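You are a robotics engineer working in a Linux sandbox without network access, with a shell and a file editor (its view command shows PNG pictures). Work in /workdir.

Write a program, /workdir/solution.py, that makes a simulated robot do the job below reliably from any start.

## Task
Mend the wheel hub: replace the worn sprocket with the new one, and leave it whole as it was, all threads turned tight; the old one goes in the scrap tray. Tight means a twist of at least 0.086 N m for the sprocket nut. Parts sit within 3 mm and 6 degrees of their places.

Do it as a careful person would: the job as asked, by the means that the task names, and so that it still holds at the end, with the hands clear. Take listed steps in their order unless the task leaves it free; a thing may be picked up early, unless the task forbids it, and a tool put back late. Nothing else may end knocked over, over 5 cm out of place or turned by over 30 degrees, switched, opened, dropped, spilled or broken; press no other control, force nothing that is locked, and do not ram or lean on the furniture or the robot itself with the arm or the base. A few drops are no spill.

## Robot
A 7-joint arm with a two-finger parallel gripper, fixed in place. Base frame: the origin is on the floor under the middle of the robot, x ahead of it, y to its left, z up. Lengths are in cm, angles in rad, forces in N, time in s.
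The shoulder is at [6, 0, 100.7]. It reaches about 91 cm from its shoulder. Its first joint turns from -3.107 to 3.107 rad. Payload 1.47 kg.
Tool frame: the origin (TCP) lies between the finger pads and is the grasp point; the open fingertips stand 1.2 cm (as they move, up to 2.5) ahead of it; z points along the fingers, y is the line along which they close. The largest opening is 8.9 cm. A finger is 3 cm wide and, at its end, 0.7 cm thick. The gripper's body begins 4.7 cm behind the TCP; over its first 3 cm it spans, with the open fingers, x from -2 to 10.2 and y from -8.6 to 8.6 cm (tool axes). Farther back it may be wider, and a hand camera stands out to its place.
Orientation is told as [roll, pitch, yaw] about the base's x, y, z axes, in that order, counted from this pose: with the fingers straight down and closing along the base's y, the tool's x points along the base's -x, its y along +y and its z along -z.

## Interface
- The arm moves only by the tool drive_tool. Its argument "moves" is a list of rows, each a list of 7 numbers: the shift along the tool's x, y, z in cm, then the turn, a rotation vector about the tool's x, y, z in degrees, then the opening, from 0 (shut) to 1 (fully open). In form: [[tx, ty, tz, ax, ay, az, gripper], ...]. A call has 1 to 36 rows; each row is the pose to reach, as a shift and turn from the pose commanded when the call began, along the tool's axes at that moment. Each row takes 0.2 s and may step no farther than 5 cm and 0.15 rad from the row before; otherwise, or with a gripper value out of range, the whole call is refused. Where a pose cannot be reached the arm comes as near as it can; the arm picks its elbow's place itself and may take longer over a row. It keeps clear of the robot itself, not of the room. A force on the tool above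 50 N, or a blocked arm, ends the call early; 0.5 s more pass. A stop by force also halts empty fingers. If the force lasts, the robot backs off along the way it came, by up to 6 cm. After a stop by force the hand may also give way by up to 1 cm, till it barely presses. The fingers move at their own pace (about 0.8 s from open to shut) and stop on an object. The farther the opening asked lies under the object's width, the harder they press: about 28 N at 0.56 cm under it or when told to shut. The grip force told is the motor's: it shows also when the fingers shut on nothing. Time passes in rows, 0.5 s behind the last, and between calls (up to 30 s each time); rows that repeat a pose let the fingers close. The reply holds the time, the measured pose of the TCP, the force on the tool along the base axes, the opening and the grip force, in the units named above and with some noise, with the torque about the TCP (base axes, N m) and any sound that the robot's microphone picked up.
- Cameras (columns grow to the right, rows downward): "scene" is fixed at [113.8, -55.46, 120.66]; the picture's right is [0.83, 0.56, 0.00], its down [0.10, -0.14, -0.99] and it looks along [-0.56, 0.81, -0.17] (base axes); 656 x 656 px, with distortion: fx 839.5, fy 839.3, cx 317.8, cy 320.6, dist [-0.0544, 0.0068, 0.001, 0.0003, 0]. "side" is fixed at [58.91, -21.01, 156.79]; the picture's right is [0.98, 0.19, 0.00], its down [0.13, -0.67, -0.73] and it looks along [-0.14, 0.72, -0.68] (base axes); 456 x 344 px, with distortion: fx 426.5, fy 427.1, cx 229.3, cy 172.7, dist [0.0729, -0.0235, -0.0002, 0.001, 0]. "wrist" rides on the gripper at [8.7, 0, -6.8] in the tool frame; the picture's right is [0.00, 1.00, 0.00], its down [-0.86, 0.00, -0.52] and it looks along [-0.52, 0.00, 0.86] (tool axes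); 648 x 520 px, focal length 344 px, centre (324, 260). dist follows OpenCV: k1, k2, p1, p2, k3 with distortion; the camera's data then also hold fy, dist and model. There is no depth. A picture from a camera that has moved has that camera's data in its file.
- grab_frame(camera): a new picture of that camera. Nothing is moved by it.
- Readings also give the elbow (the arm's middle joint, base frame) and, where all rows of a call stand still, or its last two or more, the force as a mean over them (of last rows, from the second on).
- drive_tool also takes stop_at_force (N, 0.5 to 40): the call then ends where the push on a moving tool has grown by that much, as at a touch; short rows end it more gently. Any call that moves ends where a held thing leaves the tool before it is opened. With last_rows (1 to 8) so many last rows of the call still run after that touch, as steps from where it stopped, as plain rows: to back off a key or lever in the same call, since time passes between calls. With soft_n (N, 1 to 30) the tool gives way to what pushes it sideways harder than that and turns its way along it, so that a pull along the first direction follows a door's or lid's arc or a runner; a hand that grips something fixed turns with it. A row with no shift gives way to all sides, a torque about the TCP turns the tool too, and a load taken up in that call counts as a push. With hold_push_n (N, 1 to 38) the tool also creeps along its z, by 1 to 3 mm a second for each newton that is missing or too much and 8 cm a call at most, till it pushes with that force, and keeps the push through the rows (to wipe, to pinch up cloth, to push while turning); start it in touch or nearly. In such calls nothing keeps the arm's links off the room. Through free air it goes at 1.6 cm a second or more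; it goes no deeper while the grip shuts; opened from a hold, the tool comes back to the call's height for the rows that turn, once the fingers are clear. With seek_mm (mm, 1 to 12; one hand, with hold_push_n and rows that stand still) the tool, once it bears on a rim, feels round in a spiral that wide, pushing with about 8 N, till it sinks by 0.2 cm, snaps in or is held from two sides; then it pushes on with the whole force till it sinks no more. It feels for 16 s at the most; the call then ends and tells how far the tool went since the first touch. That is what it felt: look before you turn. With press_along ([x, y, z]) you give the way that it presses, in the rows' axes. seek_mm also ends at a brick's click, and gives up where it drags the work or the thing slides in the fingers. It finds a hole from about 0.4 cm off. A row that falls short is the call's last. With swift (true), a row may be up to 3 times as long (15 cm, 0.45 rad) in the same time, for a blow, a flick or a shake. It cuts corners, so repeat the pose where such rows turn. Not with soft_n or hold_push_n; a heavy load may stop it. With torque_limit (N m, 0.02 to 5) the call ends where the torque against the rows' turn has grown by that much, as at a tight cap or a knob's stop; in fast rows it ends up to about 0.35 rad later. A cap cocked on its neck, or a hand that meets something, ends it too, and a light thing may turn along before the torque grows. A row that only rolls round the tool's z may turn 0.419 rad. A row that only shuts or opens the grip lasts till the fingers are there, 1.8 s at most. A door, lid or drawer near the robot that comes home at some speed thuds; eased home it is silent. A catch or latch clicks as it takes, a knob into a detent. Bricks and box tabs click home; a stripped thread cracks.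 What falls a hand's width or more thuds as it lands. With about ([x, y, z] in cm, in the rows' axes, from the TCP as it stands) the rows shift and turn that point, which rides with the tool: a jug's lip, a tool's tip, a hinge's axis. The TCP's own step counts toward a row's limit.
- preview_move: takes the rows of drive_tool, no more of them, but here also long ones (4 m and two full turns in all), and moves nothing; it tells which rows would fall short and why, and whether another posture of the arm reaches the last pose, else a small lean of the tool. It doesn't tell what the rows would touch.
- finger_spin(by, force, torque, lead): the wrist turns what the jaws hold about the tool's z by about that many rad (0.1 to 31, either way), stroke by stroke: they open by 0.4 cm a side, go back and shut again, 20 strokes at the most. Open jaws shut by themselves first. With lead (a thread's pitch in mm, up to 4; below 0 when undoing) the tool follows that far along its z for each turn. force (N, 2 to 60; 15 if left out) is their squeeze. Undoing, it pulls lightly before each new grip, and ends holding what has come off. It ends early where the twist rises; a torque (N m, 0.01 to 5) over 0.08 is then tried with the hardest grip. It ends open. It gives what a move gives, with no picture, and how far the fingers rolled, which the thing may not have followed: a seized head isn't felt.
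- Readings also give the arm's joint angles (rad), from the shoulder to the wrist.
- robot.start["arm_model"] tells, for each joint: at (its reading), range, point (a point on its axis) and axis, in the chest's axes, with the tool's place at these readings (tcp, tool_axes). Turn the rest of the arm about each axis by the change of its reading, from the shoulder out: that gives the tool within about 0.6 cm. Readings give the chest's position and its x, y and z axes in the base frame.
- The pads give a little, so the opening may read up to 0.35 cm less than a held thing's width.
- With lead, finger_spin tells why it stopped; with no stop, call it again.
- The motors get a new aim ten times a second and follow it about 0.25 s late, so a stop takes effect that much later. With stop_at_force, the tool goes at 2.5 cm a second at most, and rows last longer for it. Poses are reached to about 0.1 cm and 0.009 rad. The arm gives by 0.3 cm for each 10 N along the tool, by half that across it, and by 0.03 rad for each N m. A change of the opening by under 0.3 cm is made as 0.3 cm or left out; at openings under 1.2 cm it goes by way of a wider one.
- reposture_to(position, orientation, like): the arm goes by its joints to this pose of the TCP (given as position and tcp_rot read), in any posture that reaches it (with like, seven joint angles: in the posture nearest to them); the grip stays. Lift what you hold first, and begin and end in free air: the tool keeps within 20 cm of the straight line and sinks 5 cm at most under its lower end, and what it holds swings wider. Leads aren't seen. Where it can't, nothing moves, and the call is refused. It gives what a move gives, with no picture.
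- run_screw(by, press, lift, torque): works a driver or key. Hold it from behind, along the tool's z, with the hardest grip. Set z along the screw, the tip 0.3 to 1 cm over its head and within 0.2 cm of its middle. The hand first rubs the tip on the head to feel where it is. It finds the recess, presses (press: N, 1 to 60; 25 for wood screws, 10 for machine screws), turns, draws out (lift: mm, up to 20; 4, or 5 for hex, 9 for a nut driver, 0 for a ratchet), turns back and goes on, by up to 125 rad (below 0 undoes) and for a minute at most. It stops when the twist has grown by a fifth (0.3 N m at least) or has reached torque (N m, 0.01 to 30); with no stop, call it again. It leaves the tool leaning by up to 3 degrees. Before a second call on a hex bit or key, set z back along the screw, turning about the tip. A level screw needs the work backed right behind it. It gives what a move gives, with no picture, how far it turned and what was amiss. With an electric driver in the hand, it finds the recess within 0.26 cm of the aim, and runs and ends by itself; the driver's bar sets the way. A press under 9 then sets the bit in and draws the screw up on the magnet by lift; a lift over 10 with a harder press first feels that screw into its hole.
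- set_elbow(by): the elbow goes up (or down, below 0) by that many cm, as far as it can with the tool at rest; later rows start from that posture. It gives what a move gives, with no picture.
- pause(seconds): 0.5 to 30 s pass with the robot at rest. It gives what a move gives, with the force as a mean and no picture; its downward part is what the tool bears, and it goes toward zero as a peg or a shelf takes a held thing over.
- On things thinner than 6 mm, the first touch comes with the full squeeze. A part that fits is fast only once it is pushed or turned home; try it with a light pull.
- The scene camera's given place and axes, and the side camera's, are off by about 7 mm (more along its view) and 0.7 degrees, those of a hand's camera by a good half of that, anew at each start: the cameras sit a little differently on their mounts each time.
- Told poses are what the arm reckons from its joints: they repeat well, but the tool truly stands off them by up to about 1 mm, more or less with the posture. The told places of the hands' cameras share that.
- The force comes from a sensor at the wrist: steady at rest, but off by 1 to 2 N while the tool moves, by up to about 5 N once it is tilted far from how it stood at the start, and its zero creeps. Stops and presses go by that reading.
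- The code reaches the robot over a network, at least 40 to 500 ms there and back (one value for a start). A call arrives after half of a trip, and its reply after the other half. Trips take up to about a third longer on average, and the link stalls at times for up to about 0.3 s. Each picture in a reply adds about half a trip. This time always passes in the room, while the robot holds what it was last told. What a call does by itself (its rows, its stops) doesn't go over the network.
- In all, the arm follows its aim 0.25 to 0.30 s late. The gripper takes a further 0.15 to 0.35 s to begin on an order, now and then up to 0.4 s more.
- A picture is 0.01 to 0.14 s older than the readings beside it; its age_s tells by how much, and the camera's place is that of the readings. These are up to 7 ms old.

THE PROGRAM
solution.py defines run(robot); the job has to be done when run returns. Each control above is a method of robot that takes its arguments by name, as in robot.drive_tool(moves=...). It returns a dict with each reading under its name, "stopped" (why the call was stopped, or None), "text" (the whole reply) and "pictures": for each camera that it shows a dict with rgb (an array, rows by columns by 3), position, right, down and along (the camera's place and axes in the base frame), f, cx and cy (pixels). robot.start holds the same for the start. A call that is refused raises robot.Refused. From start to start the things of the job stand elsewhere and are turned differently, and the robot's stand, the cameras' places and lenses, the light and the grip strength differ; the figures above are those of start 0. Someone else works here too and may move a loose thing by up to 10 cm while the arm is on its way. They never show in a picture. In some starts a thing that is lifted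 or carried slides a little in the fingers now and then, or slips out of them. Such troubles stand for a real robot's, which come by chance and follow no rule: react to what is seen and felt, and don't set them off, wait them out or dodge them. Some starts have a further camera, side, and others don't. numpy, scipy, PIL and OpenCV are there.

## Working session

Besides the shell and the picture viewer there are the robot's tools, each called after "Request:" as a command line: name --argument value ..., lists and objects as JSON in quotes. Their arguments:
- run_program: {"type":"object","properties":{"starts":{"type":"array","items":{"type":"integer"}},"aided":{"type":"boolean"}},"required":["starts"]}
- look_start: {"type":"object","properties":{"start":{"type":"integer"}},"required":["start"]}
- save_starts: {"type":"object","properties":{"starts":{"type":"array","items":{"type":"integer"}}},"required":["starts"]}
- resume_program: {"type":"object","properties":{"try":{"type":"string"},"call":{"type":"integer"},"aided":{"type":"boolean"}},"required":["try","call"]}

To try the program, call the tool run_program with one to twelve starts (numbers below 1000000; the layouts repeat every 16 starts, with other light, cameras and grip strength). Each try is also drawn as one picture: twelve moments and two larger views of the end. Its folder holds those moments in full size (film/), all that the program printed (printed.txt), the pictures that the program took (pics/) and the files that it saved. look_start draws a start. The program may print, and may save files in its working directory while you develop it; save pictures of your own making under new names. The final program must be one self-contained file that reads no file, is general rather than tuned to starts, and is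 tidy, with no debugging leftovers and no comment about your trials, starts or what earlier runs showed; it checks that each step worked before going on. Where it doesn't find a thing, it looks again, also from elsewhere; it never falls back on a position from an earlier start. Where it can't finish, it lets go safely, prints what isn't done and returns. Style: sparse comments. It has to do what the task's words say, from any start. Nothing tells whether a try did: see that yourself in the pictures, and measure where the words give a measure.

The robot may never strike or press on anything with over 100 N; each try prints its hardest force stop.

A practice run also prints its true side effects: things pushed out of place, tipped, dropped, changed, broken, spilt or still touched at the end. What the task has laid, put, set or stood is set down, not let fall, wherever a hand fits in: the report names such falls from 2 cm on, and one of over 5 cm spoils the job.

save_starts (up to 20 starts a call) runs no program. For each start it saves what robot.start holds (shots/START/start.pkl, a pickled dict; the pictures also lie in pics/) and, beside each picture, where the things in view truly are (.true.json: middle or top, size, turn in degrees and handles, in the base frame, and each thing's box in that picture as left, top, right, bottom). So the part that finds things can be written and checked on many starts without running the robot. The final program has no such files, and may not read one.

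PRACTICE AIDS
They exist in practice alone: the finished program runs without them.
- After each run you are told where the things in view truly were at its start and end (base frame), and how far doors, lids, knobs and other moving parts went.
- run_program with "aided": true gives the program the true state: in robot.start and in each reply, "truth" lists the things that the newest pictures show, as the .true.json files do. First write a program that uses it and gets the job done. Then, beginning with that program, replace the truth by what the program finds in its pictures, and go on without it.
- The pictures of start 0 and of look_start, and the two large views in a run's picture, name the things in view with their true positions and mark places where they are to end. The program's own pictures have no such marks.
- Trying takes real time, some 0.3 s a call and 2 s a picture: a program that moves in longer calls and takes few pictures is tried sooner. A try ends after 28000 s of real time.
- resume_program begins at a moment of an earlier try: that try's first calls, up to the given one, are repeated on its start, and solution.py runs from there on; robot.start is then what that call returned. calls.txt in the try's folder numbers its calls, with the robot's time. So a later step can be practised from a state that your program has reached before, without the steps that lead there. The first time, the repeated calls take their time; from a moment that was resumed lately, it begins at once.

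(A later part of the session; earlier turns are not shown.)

```bash
cd /workdir; sed -n 1,330p dev/p5_job.py
```

```text
def spot_sprocket(view, name, point, heights, half, scale=3.0, turns=12):
    return max((match_sprocket(view, name, level(at_height(point, z), 0), half, scale, turns) for z in heights),
               key=merit)


def nearest_turn(pose, yaw):
    """The sprocket's pose, turned by whole quarters to lie nearest to yaw."""
    quarters = round(wrap(yaw - pose.yaw) / (np.pi / 2))
    return pose * level([0, 0, 0], quarters * np.pi / 2)


def levelled(pose):
    return level(pose.p, pose.yaw) if pose.tilt < 0.06 else pose


def stands(nut):
    return nut.R[2, 2] > 0.9


class Job:
    def __init__(self, robot):
        self.robot, self.arm = robot, Arm(robot)
        self.hub = self.tray = None
        self.sprockets, self.nuts = {}, {}
        self.steps = [("find the hub, the tray and the new sprocket", self.survey),
                      ("take the nuts off", self.remove_nuts),
                      ("lay the worn sprocket in the scrap tray", self.scrap_worn),
                      ("gather the nuts", self.gather_nuts),
                      ("put the new sprocket on the hub", self.mount_new),
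                      ("run the nuts on", self.fit_nuts),
                      ("tighten the nuts", self.tighten_nuts),
                      ("check the finished work", self.inspect)]

    @property
    def top(self):
        return self.hub.p[2]

    @property
    def bench(self):
        return self.top - HUB_HEIGHT

    def stud(self, k):
        return self.hub.apply(STUD_CIRCLE * heading(np.pi / 4 + k * np.pi / 2))

    def travel(self, goal):
        self.arm.travel(goal, self.top + 5.5)

    def look_at(self, point, height, facing=None):
        self.travel(downward(point + height * UP, facing))
        return self.arm.look()

    # Finding things

    def survey(self):
        self.measure_hub(self.find_hub())
        self.find_tray()
        self.find_sprocket("new")
        self.choose_parking()
        self.record_surroundings()

    def glimpses(self):
        """Batches of pictures to find the hub in: those of the start, then others from the hand's camera."""
        yield self.robot.start["pictures"].values()
        start = self.arm.pose.p
        for offset in (0, 0.7, -0.7, 1.4, -1.4, 2.1, -2.1):
            point = at_height(SHOULDER + 32 * heading(np.array(np.clip(azimuth(start) + offset, -2.8, 2.8))), start[2] + 5)
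            try:
                self.arm.swing_to(downward(point, pitch=0.7))
            except self.robot.Refused:
                continue
            yield [self.arm.picture()]

    def find_hub(self):
        heights = SHOULDER[2] + np.arange(-30, 12, 3.0)
        for pictures in self.glimpses():
            guesses = [spot_sprocket(View(picture), "worn", SHOULDER + [14, 0, 0], heights, 80, 1.5, 4) for picture in pictures]
            for score, guess in sorted(guesses, key=merit, reverse=True):
                if score < 0.33:
                    break
                try:
                    self.arm.swing_to(downward(guess.p + 23 * UP))
                except self.robot.Refused:
                    continue
                self.arm.jaws(OPEN)
                view = self.arm.look()
                score, pose = spot_sprocket(view, "worn", guess.p, guess.p[2] + np.arange(-9, 8, 1.5), 20)
                pose, share = fit_sprocket(view, pose, False, firm=(0, 0, 0, 100, 100, 0))
                if score > 0.4 and share > 0.3:
                    self.arm.cast = view.cast
                    return level(pose.p, pose.yaw)
        raise Stuck("the hub is nowhere to be seen")

    def measure_hub(self, guess):
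        """Views the hub from all round, for its pose and for how the hand's camera sits on its mount."""
        arm, facing = self.arm, azimuth(guess.p)
        for _ in range(2):
            pictures, tools = [], []
            for roll, height, pitch in ((0, 20, 0), (0, 9, 0), (2.1, 9, 0), (0, 12, 0.45), (-2.1, 9, 0), (-2.1, 16, 0), (-1, 9, 0.35)):
                arm.reach(downward(guess.p + height * UP, facing + roll, pitch))
                pictures.append(arm.picture())
                tools.append(arm.pose)
            offset = camera_offset(pictures, tools)
            arm.camera_offset = arm.camera_offset + offset
            pictures = [{**picture, "position": picture["position"] - offset} for picture in pictures]
            views, poses = [], []
            for picture in pictures:
                view = View(picture, cast=arm.cast)
                pose, share = fit_sprocket(view, nearest_turn(match_sprocket(view, "worn", guess, 14)[1], guess.yaw), False)
                if share > 0.3:
                    views.append(view)
                    poses.append(pose)
            if len(views) >= 5:
                arm.mount, hub, residual = calibrate(views, poses)
                if residual < 0.6:
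                    self.hub = self.sprockets["worn"] = level(hub.p, hub.yaw)
                    self.views = [View(picture, arm.mount, arm.cast) for picture in pictures]
                    self.room = bare_bench(self.views, level(at_height(hub.p, self.bench), 0), 40, 15)
                    return
        raise Stuck("the hub can't be measured")

    def lookouts(self, guess, height):
        """Views from over the guess, then from places round it and round the hub."""
        yield self.look_at(guess, height)
        for centre, radius in ((guess, 9), (self.hub.p, 18)):
            for angle in azimuth(centre) + np.pi * np.array([1, 0.5, -0.5]):
                yield self.look_at(at_height(centre + radius * heading(angle), guess[2]), height + 4)

    def find_tray(self):
        rim = level(at_height(self.hub.p, self.bench + TRAY_RIM), 0)
        guess = self.tray or max((match_tray(view, rim, 35) for view in self.views), key=merit)[1]
        for view in self.lookouts(guess.p, 24):
            score, pose = match_tray(view, level(guess.p, 0), 35)
            if score > 0.4 and apart(pose.p, self.arm.pose.p) > 3:
                score, pose = match_tray(self.look_at(pose.p, 24), level(pose.p, 0), 10)
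            if score > 0.4:
                self.tray = pose
                return
        raise Stuck("the scrap tray can't be found")

    def find_sprocket(self, name):
        heights = self.bench + np.array([THICK, THICK + RACK_HEIGHT, 3.2, HUB_HEIGHT, HUB_HEIGHT + 1.5])
        guess = self.sprockets.get(name) or max(
            (spot_sprocket(view, name, self.hub.p, heights[1:2], 45) for view in self.views), key=merit)[1]
        for view in self.lookouts(guess.p, 20):
            score, pose = spot_sprocket(view, name, guess.p, heights, 35)
            if score < 0.3:
                continue
            view = self.look_at(pose.p, 10)
            score, pose = spot_sprocket(view, name, pose.p, pose.p[2] + np.arange(-2, 2.5, 1.0), 15)
            pose, share = fit_sprocket(view, pose, apart(pose.p, self.hub.p) > 3)
            if share > 0.4:
                self.sprockets[name] = pose
                return pose
        raise Stuck(f"the {name} sprocket can't be found")

    def room_at(self, point):
        column, row = np.clip(np.round((point - self.hub.p)[:2] * 2).astype(int) + 80, 0, 160)
        return self.room[row, column]

    def choose_parking(self):
        def arc(angle):
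            return [at_height(self.hub.p + 17.5 * heading(angle + 0.24 * k), self.bench) for k in range(4)]

        def worth(spots):
            return min(10, *map(self.room_at, spots)) - 0.03 * apart(np.mean(spots, 0), SHOULDER)

        self.parking = max(map(arc, np.radians(np.arange(0, 360, 4))), key=worth)
        if min(map(self.room_at, self.parking)) < 2.5:
            raise Stuck("there is no free place on the bench for the nuts")

    def record_surroundings(self):
        """Views of the bench without loose nuts, against which a stray one shows."""
        parking, hub = np.mean(self.parking, 0), self.hub.p
        self.stations = []
        for point, pitch in ((parking, 0), (parking, 0.5), (hub, 0), (hub - 18 * heading(azimuth(hub)), 0), (self.tray.p, 0.3), (hub, 0.5)):
            tool = downward(at_height(point, self.top + 12), pitch=pitch)
            self.travel(tool)
            self.stations.append((tool, self.arm.look()))

    # Loose nuts. self.nuts holds where each nut's middle was last known to be.

    def awkwardness(self, tool, k):
        """Rates a pose of the hand at nut k: by what it would run into, by clutter near its camera, by the wrist's roll."""
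        aim = tool.apply([0, 0, FINGERTIP])
        posts = [(self.hub.p, BORE), *((self.stud(j) + UP, NUT_HOLE) for j in range(4) if apart(self.stud(j), aim) > 0.6),
                 *((p + 0.5 * UP, FLANGE) for j, p in self.nuts.items() if j != k)]
        points, clutter = tool.apply(HAND), 0
        if aim[2] < self.top - 3:
            posts.append((self.hub.p, TIP))
            clutter = 7 - min(7, self.room_at(tool.apply([10, 0, 0])))
        sunk = sum(max(0, np.minimum(radius + 0.4 - np.hypot(*(points - top)[:, :2].T), top[2] + 0.1 - points[:, 2]).max())
                   for top, radius in posts)
        roll = abs(wrist_roll(tool))
        return 4 * sunk + 0.1 * clutter + 0.3 * roll + 3 * (roll > 2.9)

    def examine(self, k, point, view):
        """Score and pose of the nut that the view shows near the point, after close looks from three sides."""
        low = apart(point, self.hub.p) > 15 or point[2] > self.top - 3
        height = 6 if low else self.top + 3.5 - point[2]
        facings = sorted(azimuth(point) + np.arange(-2, 4) * np.pi / 3 - 0.3,
                         key=lambda facing: self.awkwardness(downward(point + 2 * UP, facing), k))
        views = [view] + [self.look_at(point, height, facing) for facing in sorted(facings[:3])]
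        return match_nut(views, point, 0.7, depth=1.0)

    def leads(self, k):
        """Places where nut k may be, in batches, each with the view that shows it."""
        view = self.look_at(self.nuts[k], max(10, self.top + 3.5 - self.nuts[k][2]))
        score, nut = match_nut([view], self.nuts[k], 1.5)
        yield view, [nut.p] if score > 0.3 else []
        for tool, before in self.stations:
            self.travel(tool)
            view, points = self.arm.look(), []
            for speck in new_specks(view, before, level(at_height(self.hub.p, self.bench + 1.5), 0), 45):
                raised = speck + (view.camera.p - speck) * (self.top - 0.2 - speck[2]) / (view.camera.p[2] - speck[2])
                points.append(raised if apart(raised, self.hub.p) < TIP else speck)
            others = [view.project(p) for j, p in self.nuts.items() if j != k]
            yield view, [p for p in points if all(np.linalg.norm(view.project(p) - uv) > 14 for uv in others)][:5]

    def parked_nut(self, k):
        """The pose of nut k, if it stands where it was set down."""
        point = self.parking[k] + NUT_HEIGHT / 2 * UP
        if apart(self.nuts[k], point) < 2:
            score, nut = match_nut([self.look_at(point, 7)], point, 1.5)
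            if score > 0.48 and stands(nut):
                self.nuts[k] = nut.p
                return nut
        return None

    def find_nut(self, k, misses):
        """The pose of nut k, wherever and however it lies. Places where a grip has missed count less."""
        found, examined = [(0.3, None)], []
        for view, points in self.leads(k):
            for point in points:
                if any(np.linalg.norm(point - p) < 1.0 for p in examined):
                    continue
                examined.append(point)
                score, nut = self.examine(k, point, view)
                doubts = sum(apart(nut.p, p) < 1.0 for p in misses)
                doubts += 3 * any(apart(nut.p, self.stud(j)) < 1.0 for j in range(4)) * (not stands(nut))
                doubts += 10 * any(np.linalg.norm(nut.p - p) < 0.9 for j, p in self.nuts.items() if j != k)
                found.append((score - 0.05 * doubts, nut))
                if merit(found[-1]) > 0.38:
                    return nut
        nut = max(found, key=merit)[1]
        if nut is None:
            raise Stuck("a nut can't be found")
        return nut

    def grips(self, k, nut):
        """Poses for the hand at the nut, best first, each with the pitch at which to set the nut down.

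        A nut that doesn't stand is taken by its flange near the fingers' corner, so that pitching the hand tips it up.
        """
        lying = abs(nut.R[2, 2]) < 0.9
        first = np.arctan2(nut.R[1, 2], nut.R[0, 2]) if lying else nut.yaw
        support = nut.p[2] - (0.75 if lying else NUT_HEIGHT / 2)
        options = []
        for n, pitch, offset in product(range(6), (0, -0.15, -0.3), (0, 0.45) if stands(nut) else (0.45,)):
            facing = first + n * np.pi / 3
            R = eased(downward(nut.p + 4 * UP, facing, pitch)).R
            rise = max(0.1 + FINGER_WIDTH / 2 * abs(R[2, 0]) + 2 * abs(R[2, 1]), 0.35 * stands(nut))
            tool = backed(Pose(at_height(nut.p + offset * heading(facing), support + rise), R), FINGERTIP)
            tips = not stands(nut) and not (lying and n)
            cost = self.awkwardness(tool, k) + 3 * rise + 2 * tool.tilt + 2 * offset + 1.5 * (lying and not tips)
            options.append((cost, tool, TIPPING if tips else np.arcsin(R[2, 0])))
        return [option[1:] for option in sorted(options, key=merit)]

    def grip_nut(self, nut, tool):
        """Tells where the nut sits in the hand, or None where the fingers have got nothing."""
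        arm = self.arm
        arm.opening = AROUND_NUT
        self.travel(backed(tool, 9 if tool.tilt > 0.05 else 4))
        if not arm.move(backed(tool, 2), 0.5, feel=4):
            score, seen = match_nut([arm.look()], nut.p, 0.8, [nut.R])
            if score > 0.36:
                tool, nut = Pose(tool.p + seen.p - nut.p, tool.R), seen
            if score > 0.36 or not stands(nut):
                arm.reach(backed(tool, 1.8), 0.08)
                arm.move(tool, 0.2, feel=3)
                if arm.pose.p[2] < tool.p[2] + 0.4 and arm.grasp(SHUT, 0.85, 2.0):
                    return arm.pose.inverse().apply(nut.p)
        arm.jaws(AROUND_NUT)
        arm.move(backed(tool, 9), 1.0)
        return None

    def take_nut(self, k):
        """Takes up nut k upright and square in the fingers, if need be by way of its parking place.
        Tells where it sits in the hand."""
        arm, misses = self.arm, []
        for _ in range(12):
            arm.opening = OPEN
            nut = self.parked_nut(k) or self.find_nut(k, misses)
            self.nuts[k] = nut.p
            tool, pitch = self.grips(k, nut)[sum(apart(nut.p, p) < 1.0 for p in misses)]
            in_hand = self.grip_nut(nut, tool)
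            if in_hand is None:
                misses.append(nut.p)
                continue
            square = stands(nut) and arm.width < 1.45 and tool.tilt < 0.03 and abs(in_hand[0]) < 0.2
            if square:
                score, seen = match_nut([arm.look()], nut.p, 0.6, STANDING)
                in_hand = arm.pose.inverse().apply(seen.p) if score > 0.4 else in_hand
            if arm.move(backed(arm.aim, 1.2), 0.2, feel=10):
                if stands(nut) and any(apart(nut.p, self.stud(j)) < 0.4 for j in range(4)):
                    self.unscrew()
                    square = False
                else:
                    misses.append(nut.p)
                    arm.jaws(AROUND_NUT)
                    arm.move(backed(tool, 9), 1.0)
                    continue
            if square:
                return in_hand
            arm.move(backed(tool, 9))
            self.park_nut(k, pitch)
        raise Stuck("a nut can't be picked up")

    def park_nut(self, k, pitch=0.0):
        """Sets the held nut down at its parking place."""
        arm, spot = self.arm, self.parking[k]
        tips = spot + FINGER_WIDTH / 2 * abs(np.sin(pitch)) * UP
        tool = min((backed(downward(tips, azimuth(spot) + roll, pitch), FINGERTIP) for roll in np.arange(-1.5, 1.6, 0.25)),
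                   key=lambda pose: self.awkwardness(pose, k))
        self.travel(Pose(tool.p + 3 * UP, tool.R))
        if not arm.lower(tool.p[2] + 1.0, step=0.4) and not arm.lower(tool.p[2] - 0.5):
            raise Stuck("there is no bench under the nut")
        arm.jaws(AROUND_NUT)
        self.nuts[k] = spot + NUT_HEIGHT / 2 * UP
```

```bash
cd /workdir; sed -n 330,800p dev/p5_job.py; cat dev/harness.py dev/show.sh dev/brief.sh dev/x_rec.py
```

```text
        self.nuts[k] = spot + NUT_HEIGHT / 2 * UP
        arm.shift(3 * UP, 1.0)

    def persist(self, k, attempt):
        """Repeats the attempt on nut k till it succeeds, also where the nut slips out of the fingers."""
        for again in range(6):
            try:
                if attempt(k, again):
                    return
            except Slipped:
                self.arm.jaws(AROUND_NUT)
                self.nuts[k] = self.arm.pose.apply([0, 0, NUT_GRASP])
                self.arm.shift(3 * UP)
        raise Stuck("a nut doesn't get to its place")

    def gather_nut(self, k, again):
        if self.parked_nut(k):
            return True
        self.take_nut(k)
        self.park_nut(k)
        return False

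    def gather_nuts(self):
        for k in range(4):
            self.persist(k, self.gather_nut)

    # Nuts on their studs

    def straddle(self, k, roll):
        """Sets the open jaws round the nut on stud k, with the wrist near that roll. Tells whether it looks seated."""
        arm, point = self.arm, self.stud(k) + NUT_HEIGHT / 2 * UP
        arm.opening = AROUND_NUT
        facing = azimuth(point) + roll
        score, nut = match_nut([self.look_at(point, 5.5, facing)], point, 0.6, STANDING)
        if score > 0.4:
            facing += wrap(nut.yaw - facing, np.pi / 3)
        arm.reach(downward(point + 3.5 * UP, facing), 0.06)
        if arm.lower(point[2] + NUT_GRASP + 0.05, step=0.2):
            raise Stuck("the jaws don't go down round a nut")
        return score > 0.4 and apart(nut.p, point) < 0.25

    def unscrew(self):
        """Turns the nut between the jaws till it is off and held."""
        arm = self.arm
        while arm.pose.p[2] < self.top + STUD + NUT_GRASP + 1.1:
            turned, why = arm.spin(-31, 0.3)
            if "come off" in why:
                break
            if turned < 0.5:
                raise Stuck("a nut won't turn")
        if not arm.grasp(SHUT, 1.0, 1.9):
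            raise Slipped
        if arm.shift(1.2 * UP, 0.2, feel=8):
            raise Stuck("a nut won't come off its stud")

    def remove_nut(self, k, again):
        if again:
            return self.gather_nut(k, again)
        self.straddle(k, -1.2)
        self.unscrew()
        self.park_nut(k)
        return True

    def remove_nuts(self):
        """A nut that is off but out of reach for now is left till the sprocket is out of the way."""
        self.nuts = {k: self.stud(k) + NUT_HEIGHT / 2 * UP for k in range(4)}
        for k in CROSSWISE:
            try:
                self.persist(k, self.remove_nut)
            except Stuck:
                if self.arm.held or apart(self.nuts[k], self.stud(k)) < 0.5:
                    raise

    def start_nut(self, k, in_hand):
        """Sets the held nut on stud k, unless it has shifted in the fingers."""
        arm, tip = self.arm, self.stud(k) + (STUD + NUT_HEIGHT / 2) * UP
        R = downward(tip, azimuth(tip) + 1.2).R
        tool = Pose(tip - R @ in_hand, R)
        self.travel(backed(tool, 0.9))
        score, nut = match_nut([arm.look()], arm.pose.apply(in_hand), 0.8, STANDING)
        if score < 0.4 or np.linalg.norm(arm.pose.inverse().apply(nut.p) - in_hand) > 0.12:
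            return False
        arm.reach(backed(tool, 0.4), 0.06)
        if not arm.lower(tool.p[2] - 0.6):
            return False
        if arm.pose.p[2] > tool.p[2] - 0.02 or apart(arm.pose.p, tool.p) > 0.12:
            arm.seek(8)
        return True

    def run_down(self):
        """Turns the started nut on. Tells whether it got snug at the thread's end."""
        arm, start, total = self.arm, self.arm.pose.p[2], 0.0
        while total < 2 * np.pi * (STUD + 0.1) / PITCH:
            turned, why = arm.spin(31, SNUG)
            total += max(turned, 5)
            if "torque" in why:
                return start - arm.pose.p[2] > STUD / 2
        return False

    def fit_nut(self, k, again):
        if not self.start_nut(k, self.take_nut(k)):
            self.park_nut(k)
            return False
        self.nuts[k] = self.stud(k) + NUT_HEIGHT / 2 * UP
        snug = self.run_down()
        self.arm.jaws(AROUND_NUT)
        self.arm.shift(2.5 * UP, 0.5)
        return snug

    def fit_nuts(self):
        for k in CROSSWISE:
            self.persist(k, self.fit_nut)

    def tighten_nuts(self):
        for k in CROSSWISE:
            seated = self.straddle(k, 1.0)
            tight = any("torque" in self.arm.spin(4, TIGHT)[1] for _ in range(3))
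            self.arm.jaws(AROUND_NUT)
            self.arm.shift(2.5 * UP, 0.5)
            if not (seated and tight):
                raise Stuck("a nut isn't tight on its seat")

    # Sprockets

    def grip_sprocket(self, name):
        """Grips the sprocket through two opposite windows, as deep as the fingers go."""
        arm = self.arm
        arm.opening = OPEN
        pose = self.find_sprocket(name)
        pose = nearest_turn(levelled(pose), azimuth(pose.p))
        hover = pose.inverse() * eased(pose * downward(3.2 * UP, 0), pitch_only=True)
        self.travel(pose * hover)
        seen, share = fit_sprocket(arm.look(), pose, apart(pose.p, self.hub.p) > 3, 0.4)
        if share < 0.4 or apart(seen.p, pose.p) > 0.5:
            return False
        pose = levelled(seen)
        arm.reach(pose * Pose(2.0 * UP, hover.R), 0.07)
        if arm.move(pose * Pose((0.25 + FINGER_WIDTH / 2 * np.sin(hover.tilt)) * UP, hover.R), 0.15, feel=3):
            arm.shift(0.12 * UP)
        self.in_hand = arm.pose.inverse() * pose
        return (pose.inverse() * arm.pose).p[2] < 1.05 and arm.grasp(ON_SPROCKET, WEB - 0.35, WEB + 0.3)

    def turn_on_rest(self, pose):
        """Turns the held sprocket by an eighth, which brings its windows clear of the rest's rails."""
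        arm = self.arm
        swing = -np.sign(wrist_roll(arm.pose)) * np.pi / 4
        arm.shift(1.0 * UP, 0.2)
        arm.move(level(pose.p + 1.0 * UP, pose.yaw + swing) * self.in_hand.inverse())
        arm.lower(arm.pose.p[2] - 2.0, 4)

    def pick_sprocket(self, name):
        arm, turned = self.arm, False
        for _ in range(7):
            if self.grip_sprocket(name):
                pose = arm.pose * self.in_hand
                on_rest = abs(pose.p[2] - self.bench - RACK_HEIGHT - THICK) < 0.6 and pose.tilt < 0.06
                if on_rest and self.in_hand.p[2] > 0.7 and not turned:
                    turned = True
                    self.turn_on_rest(pose)
                elif not arm.shift(2.2 * UP, 0.2, feel=15):
                    return
            arm.jaws(OPEN)
            arm.shift(4 * UP, 1.0)
        raise Stuck(f"the {name} sprocket can't be picked up")

    def held_sprocket(self):
        """The held sprocket's pose in the tool frame."""
        arm = self.arm
        view = arm.look()
        guess = arm.pose * self.in_hand
        pose, share = max((fit_sprocket(view, guess.nudged(np.array([x, 0, 0, 0, 0, 0])), True) for x in (0, -0.7, 0.7)),
                          key=lambda fit: fit[1])
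        if share > 0.3:
            self.in_hand = arm.pose.inverse() * pose
        return self.in_hand

    def carry(self, pose):
        """Brings the held sprocket to the pose, by a quarter turn of it that suits the wrist."""
        in_hand = self.held_sprocket()
        pose = nearest_turn(pose, azimuth(pose.p))
        self.arm.travel(pose * in_hand.inverse(), self.top + 3.8)
        return pose

    def lay_in_tray(self):
        """Where the tray's rim is in the way, the sprocket goes back on the hub, which frees the camera to find the tray."""
        arm = self.arm
        self.carry(level(self.tray.p + 3 * UP, self.tray.yaw))
        floor = self.bench + TRAY_FLOOR + THICK + self.held_sprocket().p[2]
        if arm.lower(floor + 1.2, 3, 0.3):
            return self.seat_on_hub()
        arm.lower(floor - 0.5, 4)
        return True

    def seat_on_hub(self):
        arm = self.arm
        seat = self.carry(level(self.hub.p + (STUD + THICK + 1.0) * UP, self.hub.yaw))
        seat = level(self.hub.p, seat.yaw)
        for _ in range(4):
            in_hand = self.held_sprocket()
            home = seat * in_hand.inverse()
            arm.reach(Pose(home.p + (STUD + THICK + 0.4) * UP, home.R), 0.04)
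            arm.lower(home.p[2] - 0.3, 4)
            if arm.pose.p[2] > home.p[2] + 0.15:
                arm.seek(10)
            if arm.pose.p[2] < home.p[2] + 0.2:
                return True
            arm.lower(home.p[2] + STUD + THICK + 0.8, 15, 0.2)
        return False

    def deliver(self, name, place, arrived):
        for _ in range(5):
            try:
                self.pick_sprocket(name)
                if not place():
                    raise Stuck(f"the {name} sprocket doesn't go into its place")
            except Slipped:
                pass
            self.sprockets[name] = level(at_height(self.arm.pose.p, min(self.arm.pose.p[2], self.top)), 0)
            self.arm.jaws(OPEN)
            self.arm.shift(4 * UP, 1.0)
            if arrived():
                return
        raise Stuck(f"the {name} sprocket doesn't stay in its place")

    def worn_in_tray(self):
        pose = self.find_sprocket("worn")
        self.find_tray()
        return np.abs(self.tray.inverse().apply(pose.p)[:2]).max() < 3 and pose.p[2] < self.bench + 1.6 and pose.tilt < 0.1

    def new_on_hub(self):
        pose = self.find_sprocket("new")
        return np.linalg.norm(pose.p - self.hub.p) < 0.3 and pose.tilt < 0.05 and abs(wrap(pose.yaw - self.hub.yaw, np.pi / 2)) < 0.06

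    def scrap_worn(self):
        self.arm.opening = OPEN
        self.find_tray()
        self.deliver("worn", self.lay_in_tray, self.worn_in_tray)

    def mount_new(self):
        self.deliver("new", self.seat_on_hub, self.new_on_hub)

    def inspect(self):
        self.arm.opening = OPEN
        if not self.worn_in_tray() or not self.new_on_hub():
            raise Stuck("a sprocket has left its place")

    def withdraw(self):
        """Sets down what is held and takes the hand out of the way."""
        arm = self.arm
        if self.hub is None:
            return
        if arm.held:
            arm.held = None
            arm.lower(self.bench + 1, 4, 0.3)
            arm.jaws(AROUND_NUT if arm.width < 3 else OPEN)
        arm.rise(self.top + 15)


def run(robot):
    job = Job(robot)
    try:
        while job.steps:
            job.steps[0][1]()
            job.steps.pop(0)
        print("The new sprocket is on, its nuts are tight, and the worn one lies in the scrap tray.")
    except (Stuck, Slipped, robot.Refused) as why:
        print(f"Stopped: {why}. Not done: {'; '.join(name for name, _ in job.steps)}.")
    job.withdraw()


# ---- development harness ----
import sys as _sys, pickle as _pickle, traceback as _tb, time as _time
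_LOG = open('log.txt', 'w')
def log(*x): print(*x, file=_LOG, flush=True)
np.set_printoptions(precision=3, suppress=True, linewidth=200)
def _where():
    f = _sys._getframe(2); names = []
    while f:
        if 'self' in f.f_locals and type(f.f_locals['self']).__name__ in ('Job', 'Arm') and f.f_code.co_name not in ('drive', '<genexpr>', 'persist', 'picture'):
            names.append(f.f_code.co_name)
        f = f.f_back
    return '/'.join(reversed(names[:4]))
class _Proxy:
    def __init__(s, robot):
        s._r = robot; s.start = robot.start; s.Refused = robot.Refused; s.n = 0; s.pics = []; s.last = robot.start; s.seen = {}; s.job = None
    def __getattr__(s, name):
        fn = getattr(s._r, name)
        def call(**kw):
            rep = fn(**kw); s.n += 1
            if name == 'grab_frame':
                for cam, pic in rep['pictures'].items():
                    s.pics.append(dict(n=s.n, where=_where(), cam=cam, pic={**pic, 'rgb': cv2.imencode('.png', pic['rgb'])[1]}, truth=rep.get('truth'),
                                       last={k: v for k, v in s.last.items() if k in ('position', 'tcp_rot', 'grip_width', 'clock')}))
                log(f"{s.n:4d} PIC#{len(s.pics)-1} {_where()}")
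                tr = [t for t in rep.get('truth') or [] if 'centre' in t and ('sprocket' in t['name'] or 'tray' in t['name'])]
                new = [t for t in tr if (t['name'], tuple(t['centre']), t['tilt']) not in s.seen]
                for t in new: s.seen[(t['name'], tuple(t['centre']), t['tilt'])] = 1
                if new: log('        TRUTH', '; '.join(f"{t['name']} {t['centre']} y{t['yaw']} t{t['tilt']}" for t in new))
                return rep
            s.last = rep
            opts = {k: v for k, v in kw.items() if k not in ('moves', 'position', 'orientation', 'like')}
            extra = {k: v for k, v in rep.items() if k in ('fingers rolled', 'the tool went since the first touch', 'sound', 'sounds', 'heard')}
            odd = [k for k in rep if k not in ('clock','position','tcp_rot','ft_force','mean force','wrist_torque','grip_width','grasp_force','joint angles','elbow','chest position','chest axes','text','truth','pictures','stopped','fingers rolled','strokes','the tool went since the first touch') and not k.startswith(('joints allow','stopped in row'))]
            st = (rep['stopped'] or '').replace('the force on the tool changed by as much as was asked', 'TOUCH').split('; the commanded pose')[0]
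            log(f"{s.n:4d} {_where()} t={rep['clock']} p={rep['position']} r={rep['tcp_rot']} F={rep.get('mean force', rep['ft_force'])} Tz={rep['wrist_torque'][2]} w={rep['grip_width']} j7={rep['joint angles'][6]}",
                opts or '', extra or '', {k: rep[k] for k in odd} or '', st and 'STOP ' + st[:200])
            return rep
        return call
def _fmt(x):
    if isinstance(x, Pose): return f"Pose({x.p}, yaw {np.degrees(x.yaw):.1f}, tilt {np.degrees(np.arccos(np.clip(x.R[2, 2], -1, 1))):.1f})"
    if isinstance(x, (tuple, list)): return '(' + ', '.join(map(_fmt, x[:5])) + ')'
    if isinstance(x, (float, np.floating)): return f"{x:.2f}"
    return 'view' if isinstance(x, View) else str(x)
def _spy(name):
    fn = globals()[name]
    def f(*a, **k):
        r = fn(*a, **k); log('        ', name, _fmt(r)); return r
    globals()[name] = f
for _n in ('fit_sprocket', 'match_tray', 'match_nut', 'new_specks', 'calibrate', 'spot_sprocket'): _spy(_n)
def _spym(name):
    fn = getattr(Job, name)
    def f(self, *a, **k):
        try: r = fn(self, *a, **k)
        except Exception as e: log('     !!', name, a[:1], repr(e)); raise
        log('     ==', name, _fmt([x for x in a if not callable(x)]), '->', _fmt(r)); return r
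    setattr(Job, name, f)
for _n in [n for n in ('take_nut', 'grip_nut', 'parked_nut', 'park_nut', 'examine', 'find_nut', 'start_nut', 'run_down', 'set_nut_down', 'held_sprocket', 'seat_on_hub', 'lay_in_tray', 'worn_in_tray', 'new_on_hub', 'find_sprocket', 'pick_sprocket', 'straddle', 'unscrew') if hasattr(Job, n)]: _spym(_n)
_run = run; _init = Job.__init__; _jobs = []
def _keep(self, robot): _init(self, robot); _jobs.append(self)
Job.__init__ = _keep
def run(robot):
    p = _Proxy(robot); t0 = _time.time()
    try: _run(p)
    except Exception: print(_tb.format_exc()[-900:]); log(_tb.format_exc())
    j = _jobs[0]
    log('wall', _time.time() - t0, 'cpu', _time.process_time(), 'hub', _fmt(j.hub), 'parking', getattr(j, 'parking', None))
    _pickle.dump(dict(pics=p.pics, mount=j.arm.mount, cast=j.arm.cast, hub=j.hub and (j.hub.p, j.hub.R)), open('log.pkl', 'wb'))
#!/bin/bash
# show.sh run from to [width]
awk -v a=$2 -v b=$3 '{ if ($1 ~ /^[0-9]+$/) n=$1; if (n>=a && n<=b) print }' runs/$1/log.txt | sed -e "s/{'stop_at_force': \([0-9.]*\)}/feel\1/; s/stopped in //; s/travel\/travel/travel/; s/\/move / /; s/sprocket nut/nut/g" | cut -c1-${4:-200}
#!/bin/bash
grep -h "DROP\|RECOVERED\|SLIPPED\|== \(find_nut\|grip_nut\|park_nut\|parked_nut\)\|!!\|TRUTH.*nut" runs/$1/log.txt | sed -e 's/sprocket nut/nut/g; s/== //; s/^ *//; s/Pose(//g; s/  */ /g' | cut -c1-${2:-170}

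def _exp(robot):
    job = Job(robot); arm = job.arm
    job.survey()
    rng = np.random.default_rng(int(abs(job.hub.p[0] * 1e5)))
    job.nuts = {k: job.stud(k) + 0.5 * UP for k in range(4)}
    k = min(range(4), key=lambda k: apart(job.stud(k), job.parking[1]))
    job.straddle(k, -1.2); job.unscrew()
    away = heading(np.array(np.arctan2(*(job.parking[3] + job.parking[2] - 2 * job.hub.p)[1::-1])))
    n = 0
    while robot.last['clock'] < 800:
        n += 1
        r = rng.choice([12.5, 15, 18, 21])
        spot = at_height(job.hub.p + r * away, job.bench) + np.r_[rng.uniform(-2, 2, 2), 0]
        h = rng.uniform(4.5, 7) if r > 14 else 13
        job.travel(downward(spot + h * UP, pitch=rng.uniform(0.9, 1.1) if r > 14 else 0.8))
        arm.jaws(AROUND_NUT); job.nuts[k] = arm.pose.apply([0, 0, NUT_GRASP]); arm.shift(3 * UP)
        log('DROP', n, spot, h)
        try: job.take_nut(k); log('RECOVERED', n)
        except Slipped: log('SLIPPED'); arm.jaws(AROUND_NUT); job.take_nut(k)
    job.park_nut(k); job.parked_nut(k)
    job.pick_sprocket('new'); job.held_sprocket(); arm.lower(job.bench, 4); arm.jaws(OPEN)
    arm.rise(job.top + 12)
_run = _exp
```

```bash
cd /workdir; ls runs; dev/brief.sh 015_start215 200 | head -40; echo; dev/brief.sh 015_start214 200 | head -40
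```

```text
002_start14
003_start14
004_start14
005_start14
006_start16
006_start17
006_start19
006_start20
006_start24
006_start31
007_start14
008_start14
011_start14
012_start200
012_start201
012_start202
012_start203
013_start204
013_start205
013_start206
013_start207
014_start208
014_start209
014_start210
014_start211
015_start212
015_start213
015_start214
015_start215
TRUTH new sprocket [49.1, 50.6, 81.5] y0.0 t0; nut [58.9, 25.8, 90.3] y-45.0 t0; nut [54.8, 29.9, 90.3] y-45.0 t0; nut [50.7, 25.8, 90.3] y-45.0 t0; nut [54.8, 21.7, 90.3] y-45.0 t0; worn sprocket [54
DROP 1 [65.028 15.336 80.036] 5.3246690329038024
parked_nut (2) -> None
TRUTH nut [67.7, 15.7, 80.5] y-135.0 t0
find_nut (2, ()) -> [67.759 15.65 80.551], yaw 16.0, tilt 0.0)
grip_nut ([67.759 15.65 80.551], yaw 16.0, tilt 0.0), [67.759 15.65 82.831], yaw 16.0, tilt 180.0)) -> [0.019 0.004 2.299]
RECOVERED 1
DROP 2 [66.416 9.063 80.036] 6.650503782260133
parked_nut (2) -> None
TRUTH nut [69.6, 9.6, 80.5] y-5.0 t180
find_nut (2, ()) -> [69.699 9.519 80.601], yaw -153.0, tilt 180.0)
grip_nut ([69.699 9.519 80.601], yaw -153.0, tilt 180.0), [70.1 9.724 82.631], yaw 27.0, tilt 180.0)) -> [-0.467 0.025 2.051]
park_nut (2, 1.08) -> None
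TRUTH nut [64.1, 10.9, 80.5] y-23.0 t180
parked_nut (2) -> None
find_nut (2, ()) -> [64.168 10.881 80.581], yaw -173.5, tilt 180.0)
grip_nut ([64.168 10.881 80.581], yaw -173.5, tilt 180.0), [64.615 10.932 82.611], yaw 6.5, tilt 180.0)) -> [-0.451 0.041 2.049]
park_nut (2, 1.08) -> None
TRUTH nut [63.5, 10.6, 80.5] y-21.0 t180
parked_nut (2) -> None
find_nut (2, ()) -> [63.598 10.541 80.601], yaw -172.1, tilt 180.0)
grip_nut ([63.598 10.541 80.601], yaw -172.1, tilt 180.0), [64.044 10.603 82.631], yaw 7.9, tilt 180.0)) -> [-0.414 0.047 2.069]
park_nut (2, 1.08) -> None
TRUTH nut [63.7, 10.5, 80.5] y-18.0 t180
parked_nut (2) -> None
find_nut (2, ()) -> [63.753 10.431 80.601], yaw -168.4, tilt 180.0)
grip_nut ([63.753 10.431 80.601], yaw -168.4, tilt 180.0), [64.194 10.521 82.631], yaw 11.6, tilt 180.0)) -> [-0.44 -0.06 2.042]
park_nut (2, 1.08) -> None
TRUTH nut [63.6, 10.5, 80.5] y-21.0 t180
parked_nut (2) -> None
find_nut (2, ()) -> [63.743 10.406 80.631], yaw -172.1, tilt 180.0)
grip_nut ([63.743 10.406 80.631], yaw -172.1, tilt 180.0), [64.189 10.468 82.661], yaw 7.9, tilt 180.0)) -> [-0.446 -0.006 2.039]
park_nut (2, 1.08) -> None
TRUTH nut [63.8, 10.6, 80.5] y-21.0 t180
parked_nut (2) -> None
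find_nut (2, ()) -> [63.838 10.531 80.616], yaw -171.9, tilt 180.0)
grip_nut ([63.838 10.531 80.616], yaw -171.9, tilt 180.0), [64.283 10.595 82.646], yaw 8.1, tilt 180.0)) -> [-0.433 0.045 2.045]
park_nut (2, 1.08) -> None
TRUTH nut [63.8, 10.4, 80.5] y-21.0 t180
parked_nut (2) -> None

TRUTH new sprocket [49.1, 50.6, 81.5] y0.0 t0; nut [58.9, 25.8, 90.3] y-45.0 t0; nut [54.8, 29.9, 90.3] y-45.0 t0; nut [50.7, 25.8, 90.3] y-45.0 t0; nut [54.8, 21.7, 90.3] y-45.0 t0; worn sprocket [54
DROP 1 [63.768 18.192 80.003] 13
parked_nut (2) -> None
TRUTH nut [77.6, 8.1, 80.5] y122.0 t0
find_nut (2, ()) -> [77.599 8.096 80.563], yaw 30.0, tilt 0.0)
grip_nut ([77.599 8.096 80.563], yaw 30.0, tilt 0.0), [77.478 8.082 82.84 ], yaw 90.0, tilt 177.1)) -> [-0.019 0.037 2.272]
park_nut (2, 0.01) -> None
TRUTH nut [66.4, 12.7, 80.5] y27.0 t0
parked_nut (2) -> [66.422 12.612 80.503], yaw -4.1, tilt 0.0)
grip_nut ([66.422 12.612 80.503], yaw -4.1, tilt 0.0), [66.422 12.612 82.783], yaw -4.1, tilt 180.0)) -> [-0.016 -0.03 2.297]
TRUTH nut [66.4, 12.6, 80.5] y26.0 t0
RECOVERED 1
DROP 2 [62.162 16.063 80.003] 13
parked_nut (2) -> None
TRUTH nut [79.1, 19.2, 80.8] y145.0 t103
find_nut (2, ()) -> [79.144 19.164 80.798], yaw -36.5, tilt 103.1)
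grip_nut ([79.144 19.164 80.798], yaw -36.5, tilt 103.1), [78.338 19.315 83.006], yaw 143.0, tilt 169.1)) -> [-0.464 0.042 2.324]
park_nut (2, 1.08) -> None
TRUTH nut [65.7, 12.6, 80.5] y-156.0 t0
parked_nut (2) -> [65.692 12.522 80.503], yaw -6.9, tilt 0.0)
grip_nut ([65.692 12.522 80.503], yaw -6.9, tilt 0.0), [65.692 12.522 82.783], yaw -6.9, tilt 180.0)) -> [ 0. -0.006 2.247]
RECOVERED 2
DROP 3 [65.109 18.178 80.003] 13
parked_nut (2) -> None
TRUTH nut [75.9, 5.2, 80.5] y124.0 t0
find_nut (2, ()) -> [75.911 5.105 80.578], yaw 31.4, tilt 0.0)
grip_nut ([75.911 5.105 80.578], yaw 31.4, tilt 0.0), [75.911 5.105 82.858], yaw 91.4, tilt 180.0)) -> [0.025 0.006 2.272]
RECOVERED 3
DROP 4 [72.218 13.316 80.003] 5.569204225457449
parked_nut (2) -> None
TRUTH nut [80.2, 14.1, 80.5] y147.0 t180
find_nut (2, ()) -> [80.228 14.06 80.583], yaw 174.5, tilt 180.0)
grip_nut ([80.228 14.06 80.583], yaw 174.5, tilt 180.0), [79.301 14.115 82.888], yaw 174.4, tilt 168.6)) -> [-0.405 0.022 2.455]
park_nut (2, 1.08) -> None
TRUTH nut [66.2, 12.2, 80.8] y-66.0 t103
parked_nut (2) -> None
find_nut (2, ()) -> [66.151 12.113 80.798], yaw -163.6, tilt 103.1)
grip_nut ([66.151 12.113 80.798], yaw -163.6, tilt 103.1), [66.583 12.24 82.578], yaw 16.4, tilt 180.0)) -> [-0.436 0.021 1.75 ]
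park_nut (2, 1.08) -> None
TRUTH nut [65.3, 12.4, 80.5] y-111.0 t0
```

```bash
cd /workdir; grep -n "DROP 2" runs/015_start215/log.txt; awk '/DROP 2/{f=1} f' runs/015_start215/log.txt | sed -n 1,120p | sed -e "s/{'stop_at_force': \([0-9.]*\)}/feel\1/; s/stopped in //; s/sprocket nut/nut/g" | grep -v "match_nut\|PIC" | cut -c1-190 | sed -n 12,70p
```

```text
147:DROP 2 [66.416  9.063 80.036] 6.650503782260133
 106 travel/travel/reach/move t=333.8 p=[69.46, 9.89, 87.44] r=[0.0, 0.0, -2.241] F=[0.4, -0.1, 0.2] Tz=0.0 w=8.89 j7=-0.569    
 108 travel/travel/rise/move t=335.4 p=[69.42, 9.89, 95.39] r=[0.002, 0.002, -2.241] F=[0.4, 0.1, -0.2] Tz=0.0 w=8.89 j7=-0.595    
 109 travel/travel/reach/move t=337.9 p=[69.51, 9.86, 95.35] r=[0.002, -0.002, -1.194] F=[0.4, 0.1, -0.1] Tz=0.0 w=8.89 j7=-1.58    
 110 travel/travel/reach/move t=339.4 p=[69.45, 9.86, 87.49] r=[0.002, -0.002, -1.194] F=[0.4, 0.1, 0.1] Tz=0.0 w=8.89 j7=-1.546    
     == examine (2, [69.45   9.892 81.536], view) -> (0.75, Pose([69.699  9.519 80.601], yaw -153.0, tilt 180.0))
     == find_nut (2, ()) -> Pose([69.699  9.519 80.601], yaw -153.0, tilt 180.0)
 112 travel/travel/rise/move t=341.8 p=[69.52, 9.94, 95.4] r=[-0.002, -0.002, -1.195] F=[0.4, 0.2, -0.2] Tz=0.0 w=3.17 j7=-1.581    
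 113 travel/travel/reach/move t=344.8 p=[70.09, 9.75, 95.32] r=[0.0, -0.004, -2.672] F=[0.2, 0.1, -0.2] Tz=-0.01 w=3.17 j7=-0.188    
 114 travel/travel/reach/move t=346.3 p=[70.08, 9.7, 86.6] r=[0.0, -0.004, -2.672] F=[0.3, 0.3, -0.2] Tz=0.0 w=3.17 j7=-0.169    
 115 take_nut/f/grip_nut/move t=347.9 p=[70.06, 9.74, 84.62] r=[0.002, 0.005, -2.672] F=[0.1, 0.1, -0.1] Tz=0.02 w=3.17 j7=-0.162 feel4   
 117 f/grip_nut/reach/move t=349.2 p=[70.13, 9.72, 84.45] r=[0.002, 0.005, -2.672] F=[0.1, 0.1, -0.2] Tz=0.0 w=3.17 j7=-0.162    
 118 take_nut/f/grip_nut/move t=352.1 p=[70.11, 9.75, 82.65] r=[0.0, -0.004, -2.663] F=[0.0, 0.2, 0.1] Tz=0.0 w=3.17 j7=-0.168 feel3   
 119 f/grip_nut/grasp/jaws t=354.7 p=[70.11, 9.76, 82.65] r=[0.0, -0.004, -2.663] F=[0.2, 0.19, 0.05] Tz=0.0 w=1.69 j7=-0.168    
     == grip_nut (Pose([69.699  9.519 80.601], yaw -153.0, tilt 180.0), Pose([70.1    9.724 82.631], yaw 27.0, tilt 180.0)) -> [-0.467  0.025  2.051]
 120 f/take_nut/move t=357.0 p=[70.15, 9.76, 83.81] r=[0.0, -0.004, -2.663] F=[0.2, 0.3, -0.2] Tz=0.0 w=1.69 j7=-0.171 feel10   
 121 f/take_nut/move t=358.4 p=[70.06, 9.65, 91.61] r=[0.0, 0.004, -2.67] F=[0.3, 0.0, -0.4] Tz=0.01 w=1.69 j7=-0.176    
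 122 travel/travel/rise/move t=359.7 p=[70.07, 9.68, 95.37] r=[0.0, 0.004, -2.67] F=[0.3, 0.2, -0.4] Tz=0.0 w=1.69 j7=-0.187    
 123 travel/travel/reach/move t=362.5 p=[61.35, 10.16, 95.38] r=[-0.007, 1.079, -2.967] F=[0.6, 0.0, -0.1] Tz=0.04 w=1.69 j7=0.124    
 124 travel/travel/reach/move t=364.1 p=[61.38, 10.17, 85.5] r=[-0.007, 1.077, -2.967] F=[0.4, 0.2, 0.2] Tz=0.01 w=1.69 j7=0.201    
 125 park_nut/lower/shift/move t=366.0 p=[61.4, 10.16, 83.56] r=[-0.007, 1.077, -2.967] F=[0.4, 0.3, 0.4] Tz=0.01 w=1.69 j7=0.209 feel3.0   
 126 park_nut/lower/shift/move t=369.2 p=[61.41, 10.17, 82.59] r=[-0.007, 1.077, -2.967] F=[0.5, 0.1, 1.0] Tz=0.04 w=1.69 j7=0.211 feel3.0   STOP row 13: TOUCH
 127 take_nut/f/park_nut/jaws t=371.6 p=[61.41, 10.17, 82.6] r=[-0.007, 1.077, -2.967] F=[0.53, 0.09, 0.45] Tz=0.03 w=3.1 j7=0.211    
 128 f/park_nut/shift/move t=373.3 p=[61.31, 10.18, 85.57] r=[-0.007, 1.077, -2.967] F=[0.3, 0.1, 0.2] Tz=0.01 w=3.1 j7=0.195    
     == park_nut (2, 1.08) -> None
 129 travel/travel/rise/move t=375.0 p=[61.29, 10.2, 95.31] r=[-0.007, 1.082, -2.965] F=[0.5, -0.1, 0.2] Tz=0.05 w=8.89 j7=0.112    
 130 travel/travel/reach/move t=377.5 p=[63.44, 10.57, 95.34] r=[0.003, 0.003, -2.958] F=[0.3, 0.3, 0.0] Tz=0.0 w=8.89 j7=0.065    
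 131 travel/travel/reach/move t=379.0 p=[63.46, 10.52, 87.58] r=[0.003, 0.003, -2.958] F=[0.2, 0.1, -0.1] Tz=0.01 w=8.89 j7=0.094    
        TRUTH nut [64.1, 10.9, 80.5] y-23.0 t180
     == parked_nut (2) -> None
 133 travel/travel/reach/move t=380.6 p=[63.45, 10.54, 93.34] r=[-0.005, -0.002, -2.965] F=[0.4, 0.2, -0.3] Tz=0.0 w=8.89 j7=0.08    
 135 travel/travel/rise/move t=381.9 p=[63.45, 10.56, 95.3] r=[-0.005, -0.002, -2.965] F=[0.2, 0.0, 0.0] Tz=0.0 w=8.89 j7=0.077    
 136 travel/travel/reach/move t=386.4 p=[64.14, 10.89, 95.36] r=[-0.005, 0.002, 0.929] F=[0.5, 0.0, -0.1] Tz=0.01 w=8.89 j7=2.377    
 137 travel/travel/reach/move t=387.9 p=[64.2, 10.87, 86.53] r=[-0.005, 0.002, 0.93] F=[0.2, -0.1, -0.2] Tz=0.0 w=8.89 j7=2.37    
 139 travel/travel/rise/move t=389.5 p=[64.19, 10.86, 95.37] r=[0.003, 0.0, 0.93] F=[0.3, -0.3, 0.0] Tz=0.01 w=8.89 j7=2.368    
 140 travel/travel/reach/move t=393.6 p=[64.19, 10.86, 95.27] r=[0.0, -0.003, 3.027] F=[0.0, 0.1, -0.2] Tz=0.01 w=8.89 j7=0.367    
 141 travel/travel/reach/move t=395.0 p=[64.17, 10.82, 86.52] r=[0.002, -0.003, 3.025] F=[0.5, 0.0, 0.1] Tz=0.0 w=8.89 j7=0.382    
 143 travel/travel/rise/move t=396.6 p=[64.14, 10.85, 95.36] r=[0.0, -0.001, 3.025] F=[0.3, 0.1, 0.0] Tz=0.01 w=8.89 j7=0.365    
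 144 travel/travel/reach/move t=399.1 p=[64.18, 10.81, 95.35] r=[-0.003, 0.004, -2.206] F=[0.3, 0.1, 0.0] Tz=0.01 w=8.89 j7=-0.649    
 145 travel/travel/reach/move t=400.6 p=[64.1, 10.83, 86.48] r=[0.003, 0.0, -2.206] F=[0.4, 0.1, -0.1] Tz=0.02 w=8.89 j7=-0.616    
     == examine (2, [64.153 10.846 80.536], view) -> (0.69, Pose([64.168 10.881 80.581], yaw -173.5, tilt 180.0))
     == find_nut (2, ()) -> Pose([64.168 10.881 80.581], yaw -173.5, tilt 180.0)
 147 travel/travel/rise/move t=403.0 p=[64.14, 10.83, 95.37] r=[0.007, 0.002, -2.206] F=[0.3, 0.1, -0.3] Tz=0.0 w=3.1 j7=-0.646    
 148 travel/travel/reach/move t=405.3 p=[64.63, 10.97, 95.39] r=[0.002, 0.0, -3.028] F=[0.0, 0.0, -0.1] Tz=0.02 w=3.1 j7=0.14    
 149 travel/travel/reach/move t=406.7 p=[64.59, 10.89, 86.58] r=[0.002, -0.002, -3.027] F=[0.1, 0.1, 0.1] Tz=0.01 w=3.1 j7=0.166    
 150 take_nut/f/grip_nut/move t=408.4 p=[64.59, 10.9, 84.59] r=[0.002, -0.002, -3.027] F=[0.2, 0.1, 0.0] Tz=0.01 w=3.1 j7=0.171 feel4   
 152 f/grip_nut/reach/move t=409.7 p=[64.6, 10.89, 84.36] r=[0.002, -0.002, -3.027] F=[0.0, 0.2, 0.0] Tz=0.01 w=3.1 j7=0.173    
 153 take_nut/f/grip_nut/move t=412.4 p=[64.58, 10.97, 82.62] r=[0.002, -0.002, -3.027] F=[0.0, -0.2, -0.3] Tz=0.01 w=3.1 j7=0.178 feel3   
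 154 f/grip_nut/grasp/jaws t=414.8 p=[64.58, 10.96, 82.63] r=[-0.007, -0.001, -3.026] F=[0.09, 0.08, 0.03] Tz=0.0 w=1.69 j7=0.169    
     == grip_nut (Pose([64.168 10.881 80.581], yaw -173.5, tilt 180.0), Pose([64.615 10.932 82.611], yaw 6.5, tilt 180.0)) -> [-0.451  0.041  2.049]
 155 f/take_nut/move t=417.1 p=[64.56, 10.95, 83.82] r=[-0.007, -0.001, -3.026] F=[0.0, 0.1, 0.0] Tz=0.01 w=1.69 j7=0.166 feel10   
 156 f/take_nut/move t=418.6 p=[64.61, 10.94, 91.62] r=[0.002, 0.004, -3.026] F=[0.1, -0.1, 0.1] Tz=0.01 w=1.69 j7=0.152    
 157 travel/travel/rise/move t=419.8 p=[64.59, 10.95, 95.33] r=[0.002, 0.004, -3.026] F=[0.2, -0.1, -0.3] Tz=0.01 w=1.69 j7=0.145    
 158 travel/travel/reach/move t=422.4 p=[61.36, 10.19, 95.34] r=[0.0, 1.075, -2.961] F=[0.4, 0.1, 0.3] Tz=0.03 w=1.69 j7=0.164    
 159 travel/travel/reach/move t=424.1 p=[61.34, 10.17, 85.54] r=[-0.002, 1.084, -2.962] F=[0.4, 0.1, 0.6] Tz=0.03 w=1.69 j7=0.288    
 160 park_nut/lower/shift/move t=426.2 p=[61.37, 10.21, 83.52] r=[-0.002, 1.082, -2.962] F=[0.4, 0.1, 0.7] Tz=0.03 w=1.69 j7=0.298 feel3.0   
 161 park_nut/lower/shift/move t=429.4 p=[61.41, 10.2, 82.56] r=[-0.002, 1.084, -2.962] F=[0.3, -0.2, 1.2] Tz=0.06 w=1.69 j7=0.304 feel3.0   STOP row 13: TOUCH
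 162 take_nut/f/park_nut/jaws t=432.3 p=[61.41, 10.2, 82.56] r=[-0.002, 1.084, -2.962] F=[0.41, -0.17, 0.83] Tz=0.09 w=3.1 j7=0.304    
 163 f/park_nut/shift/move t=433.9 p=[61.38, 10.18, 85.55] r=[-0.002, 1.082, -2.96] F=[0.4, -0.2, 0.4] Tz=0.07 w=3.1 j7=0.281    
     == park_nut (2, 1.08) -> None
```

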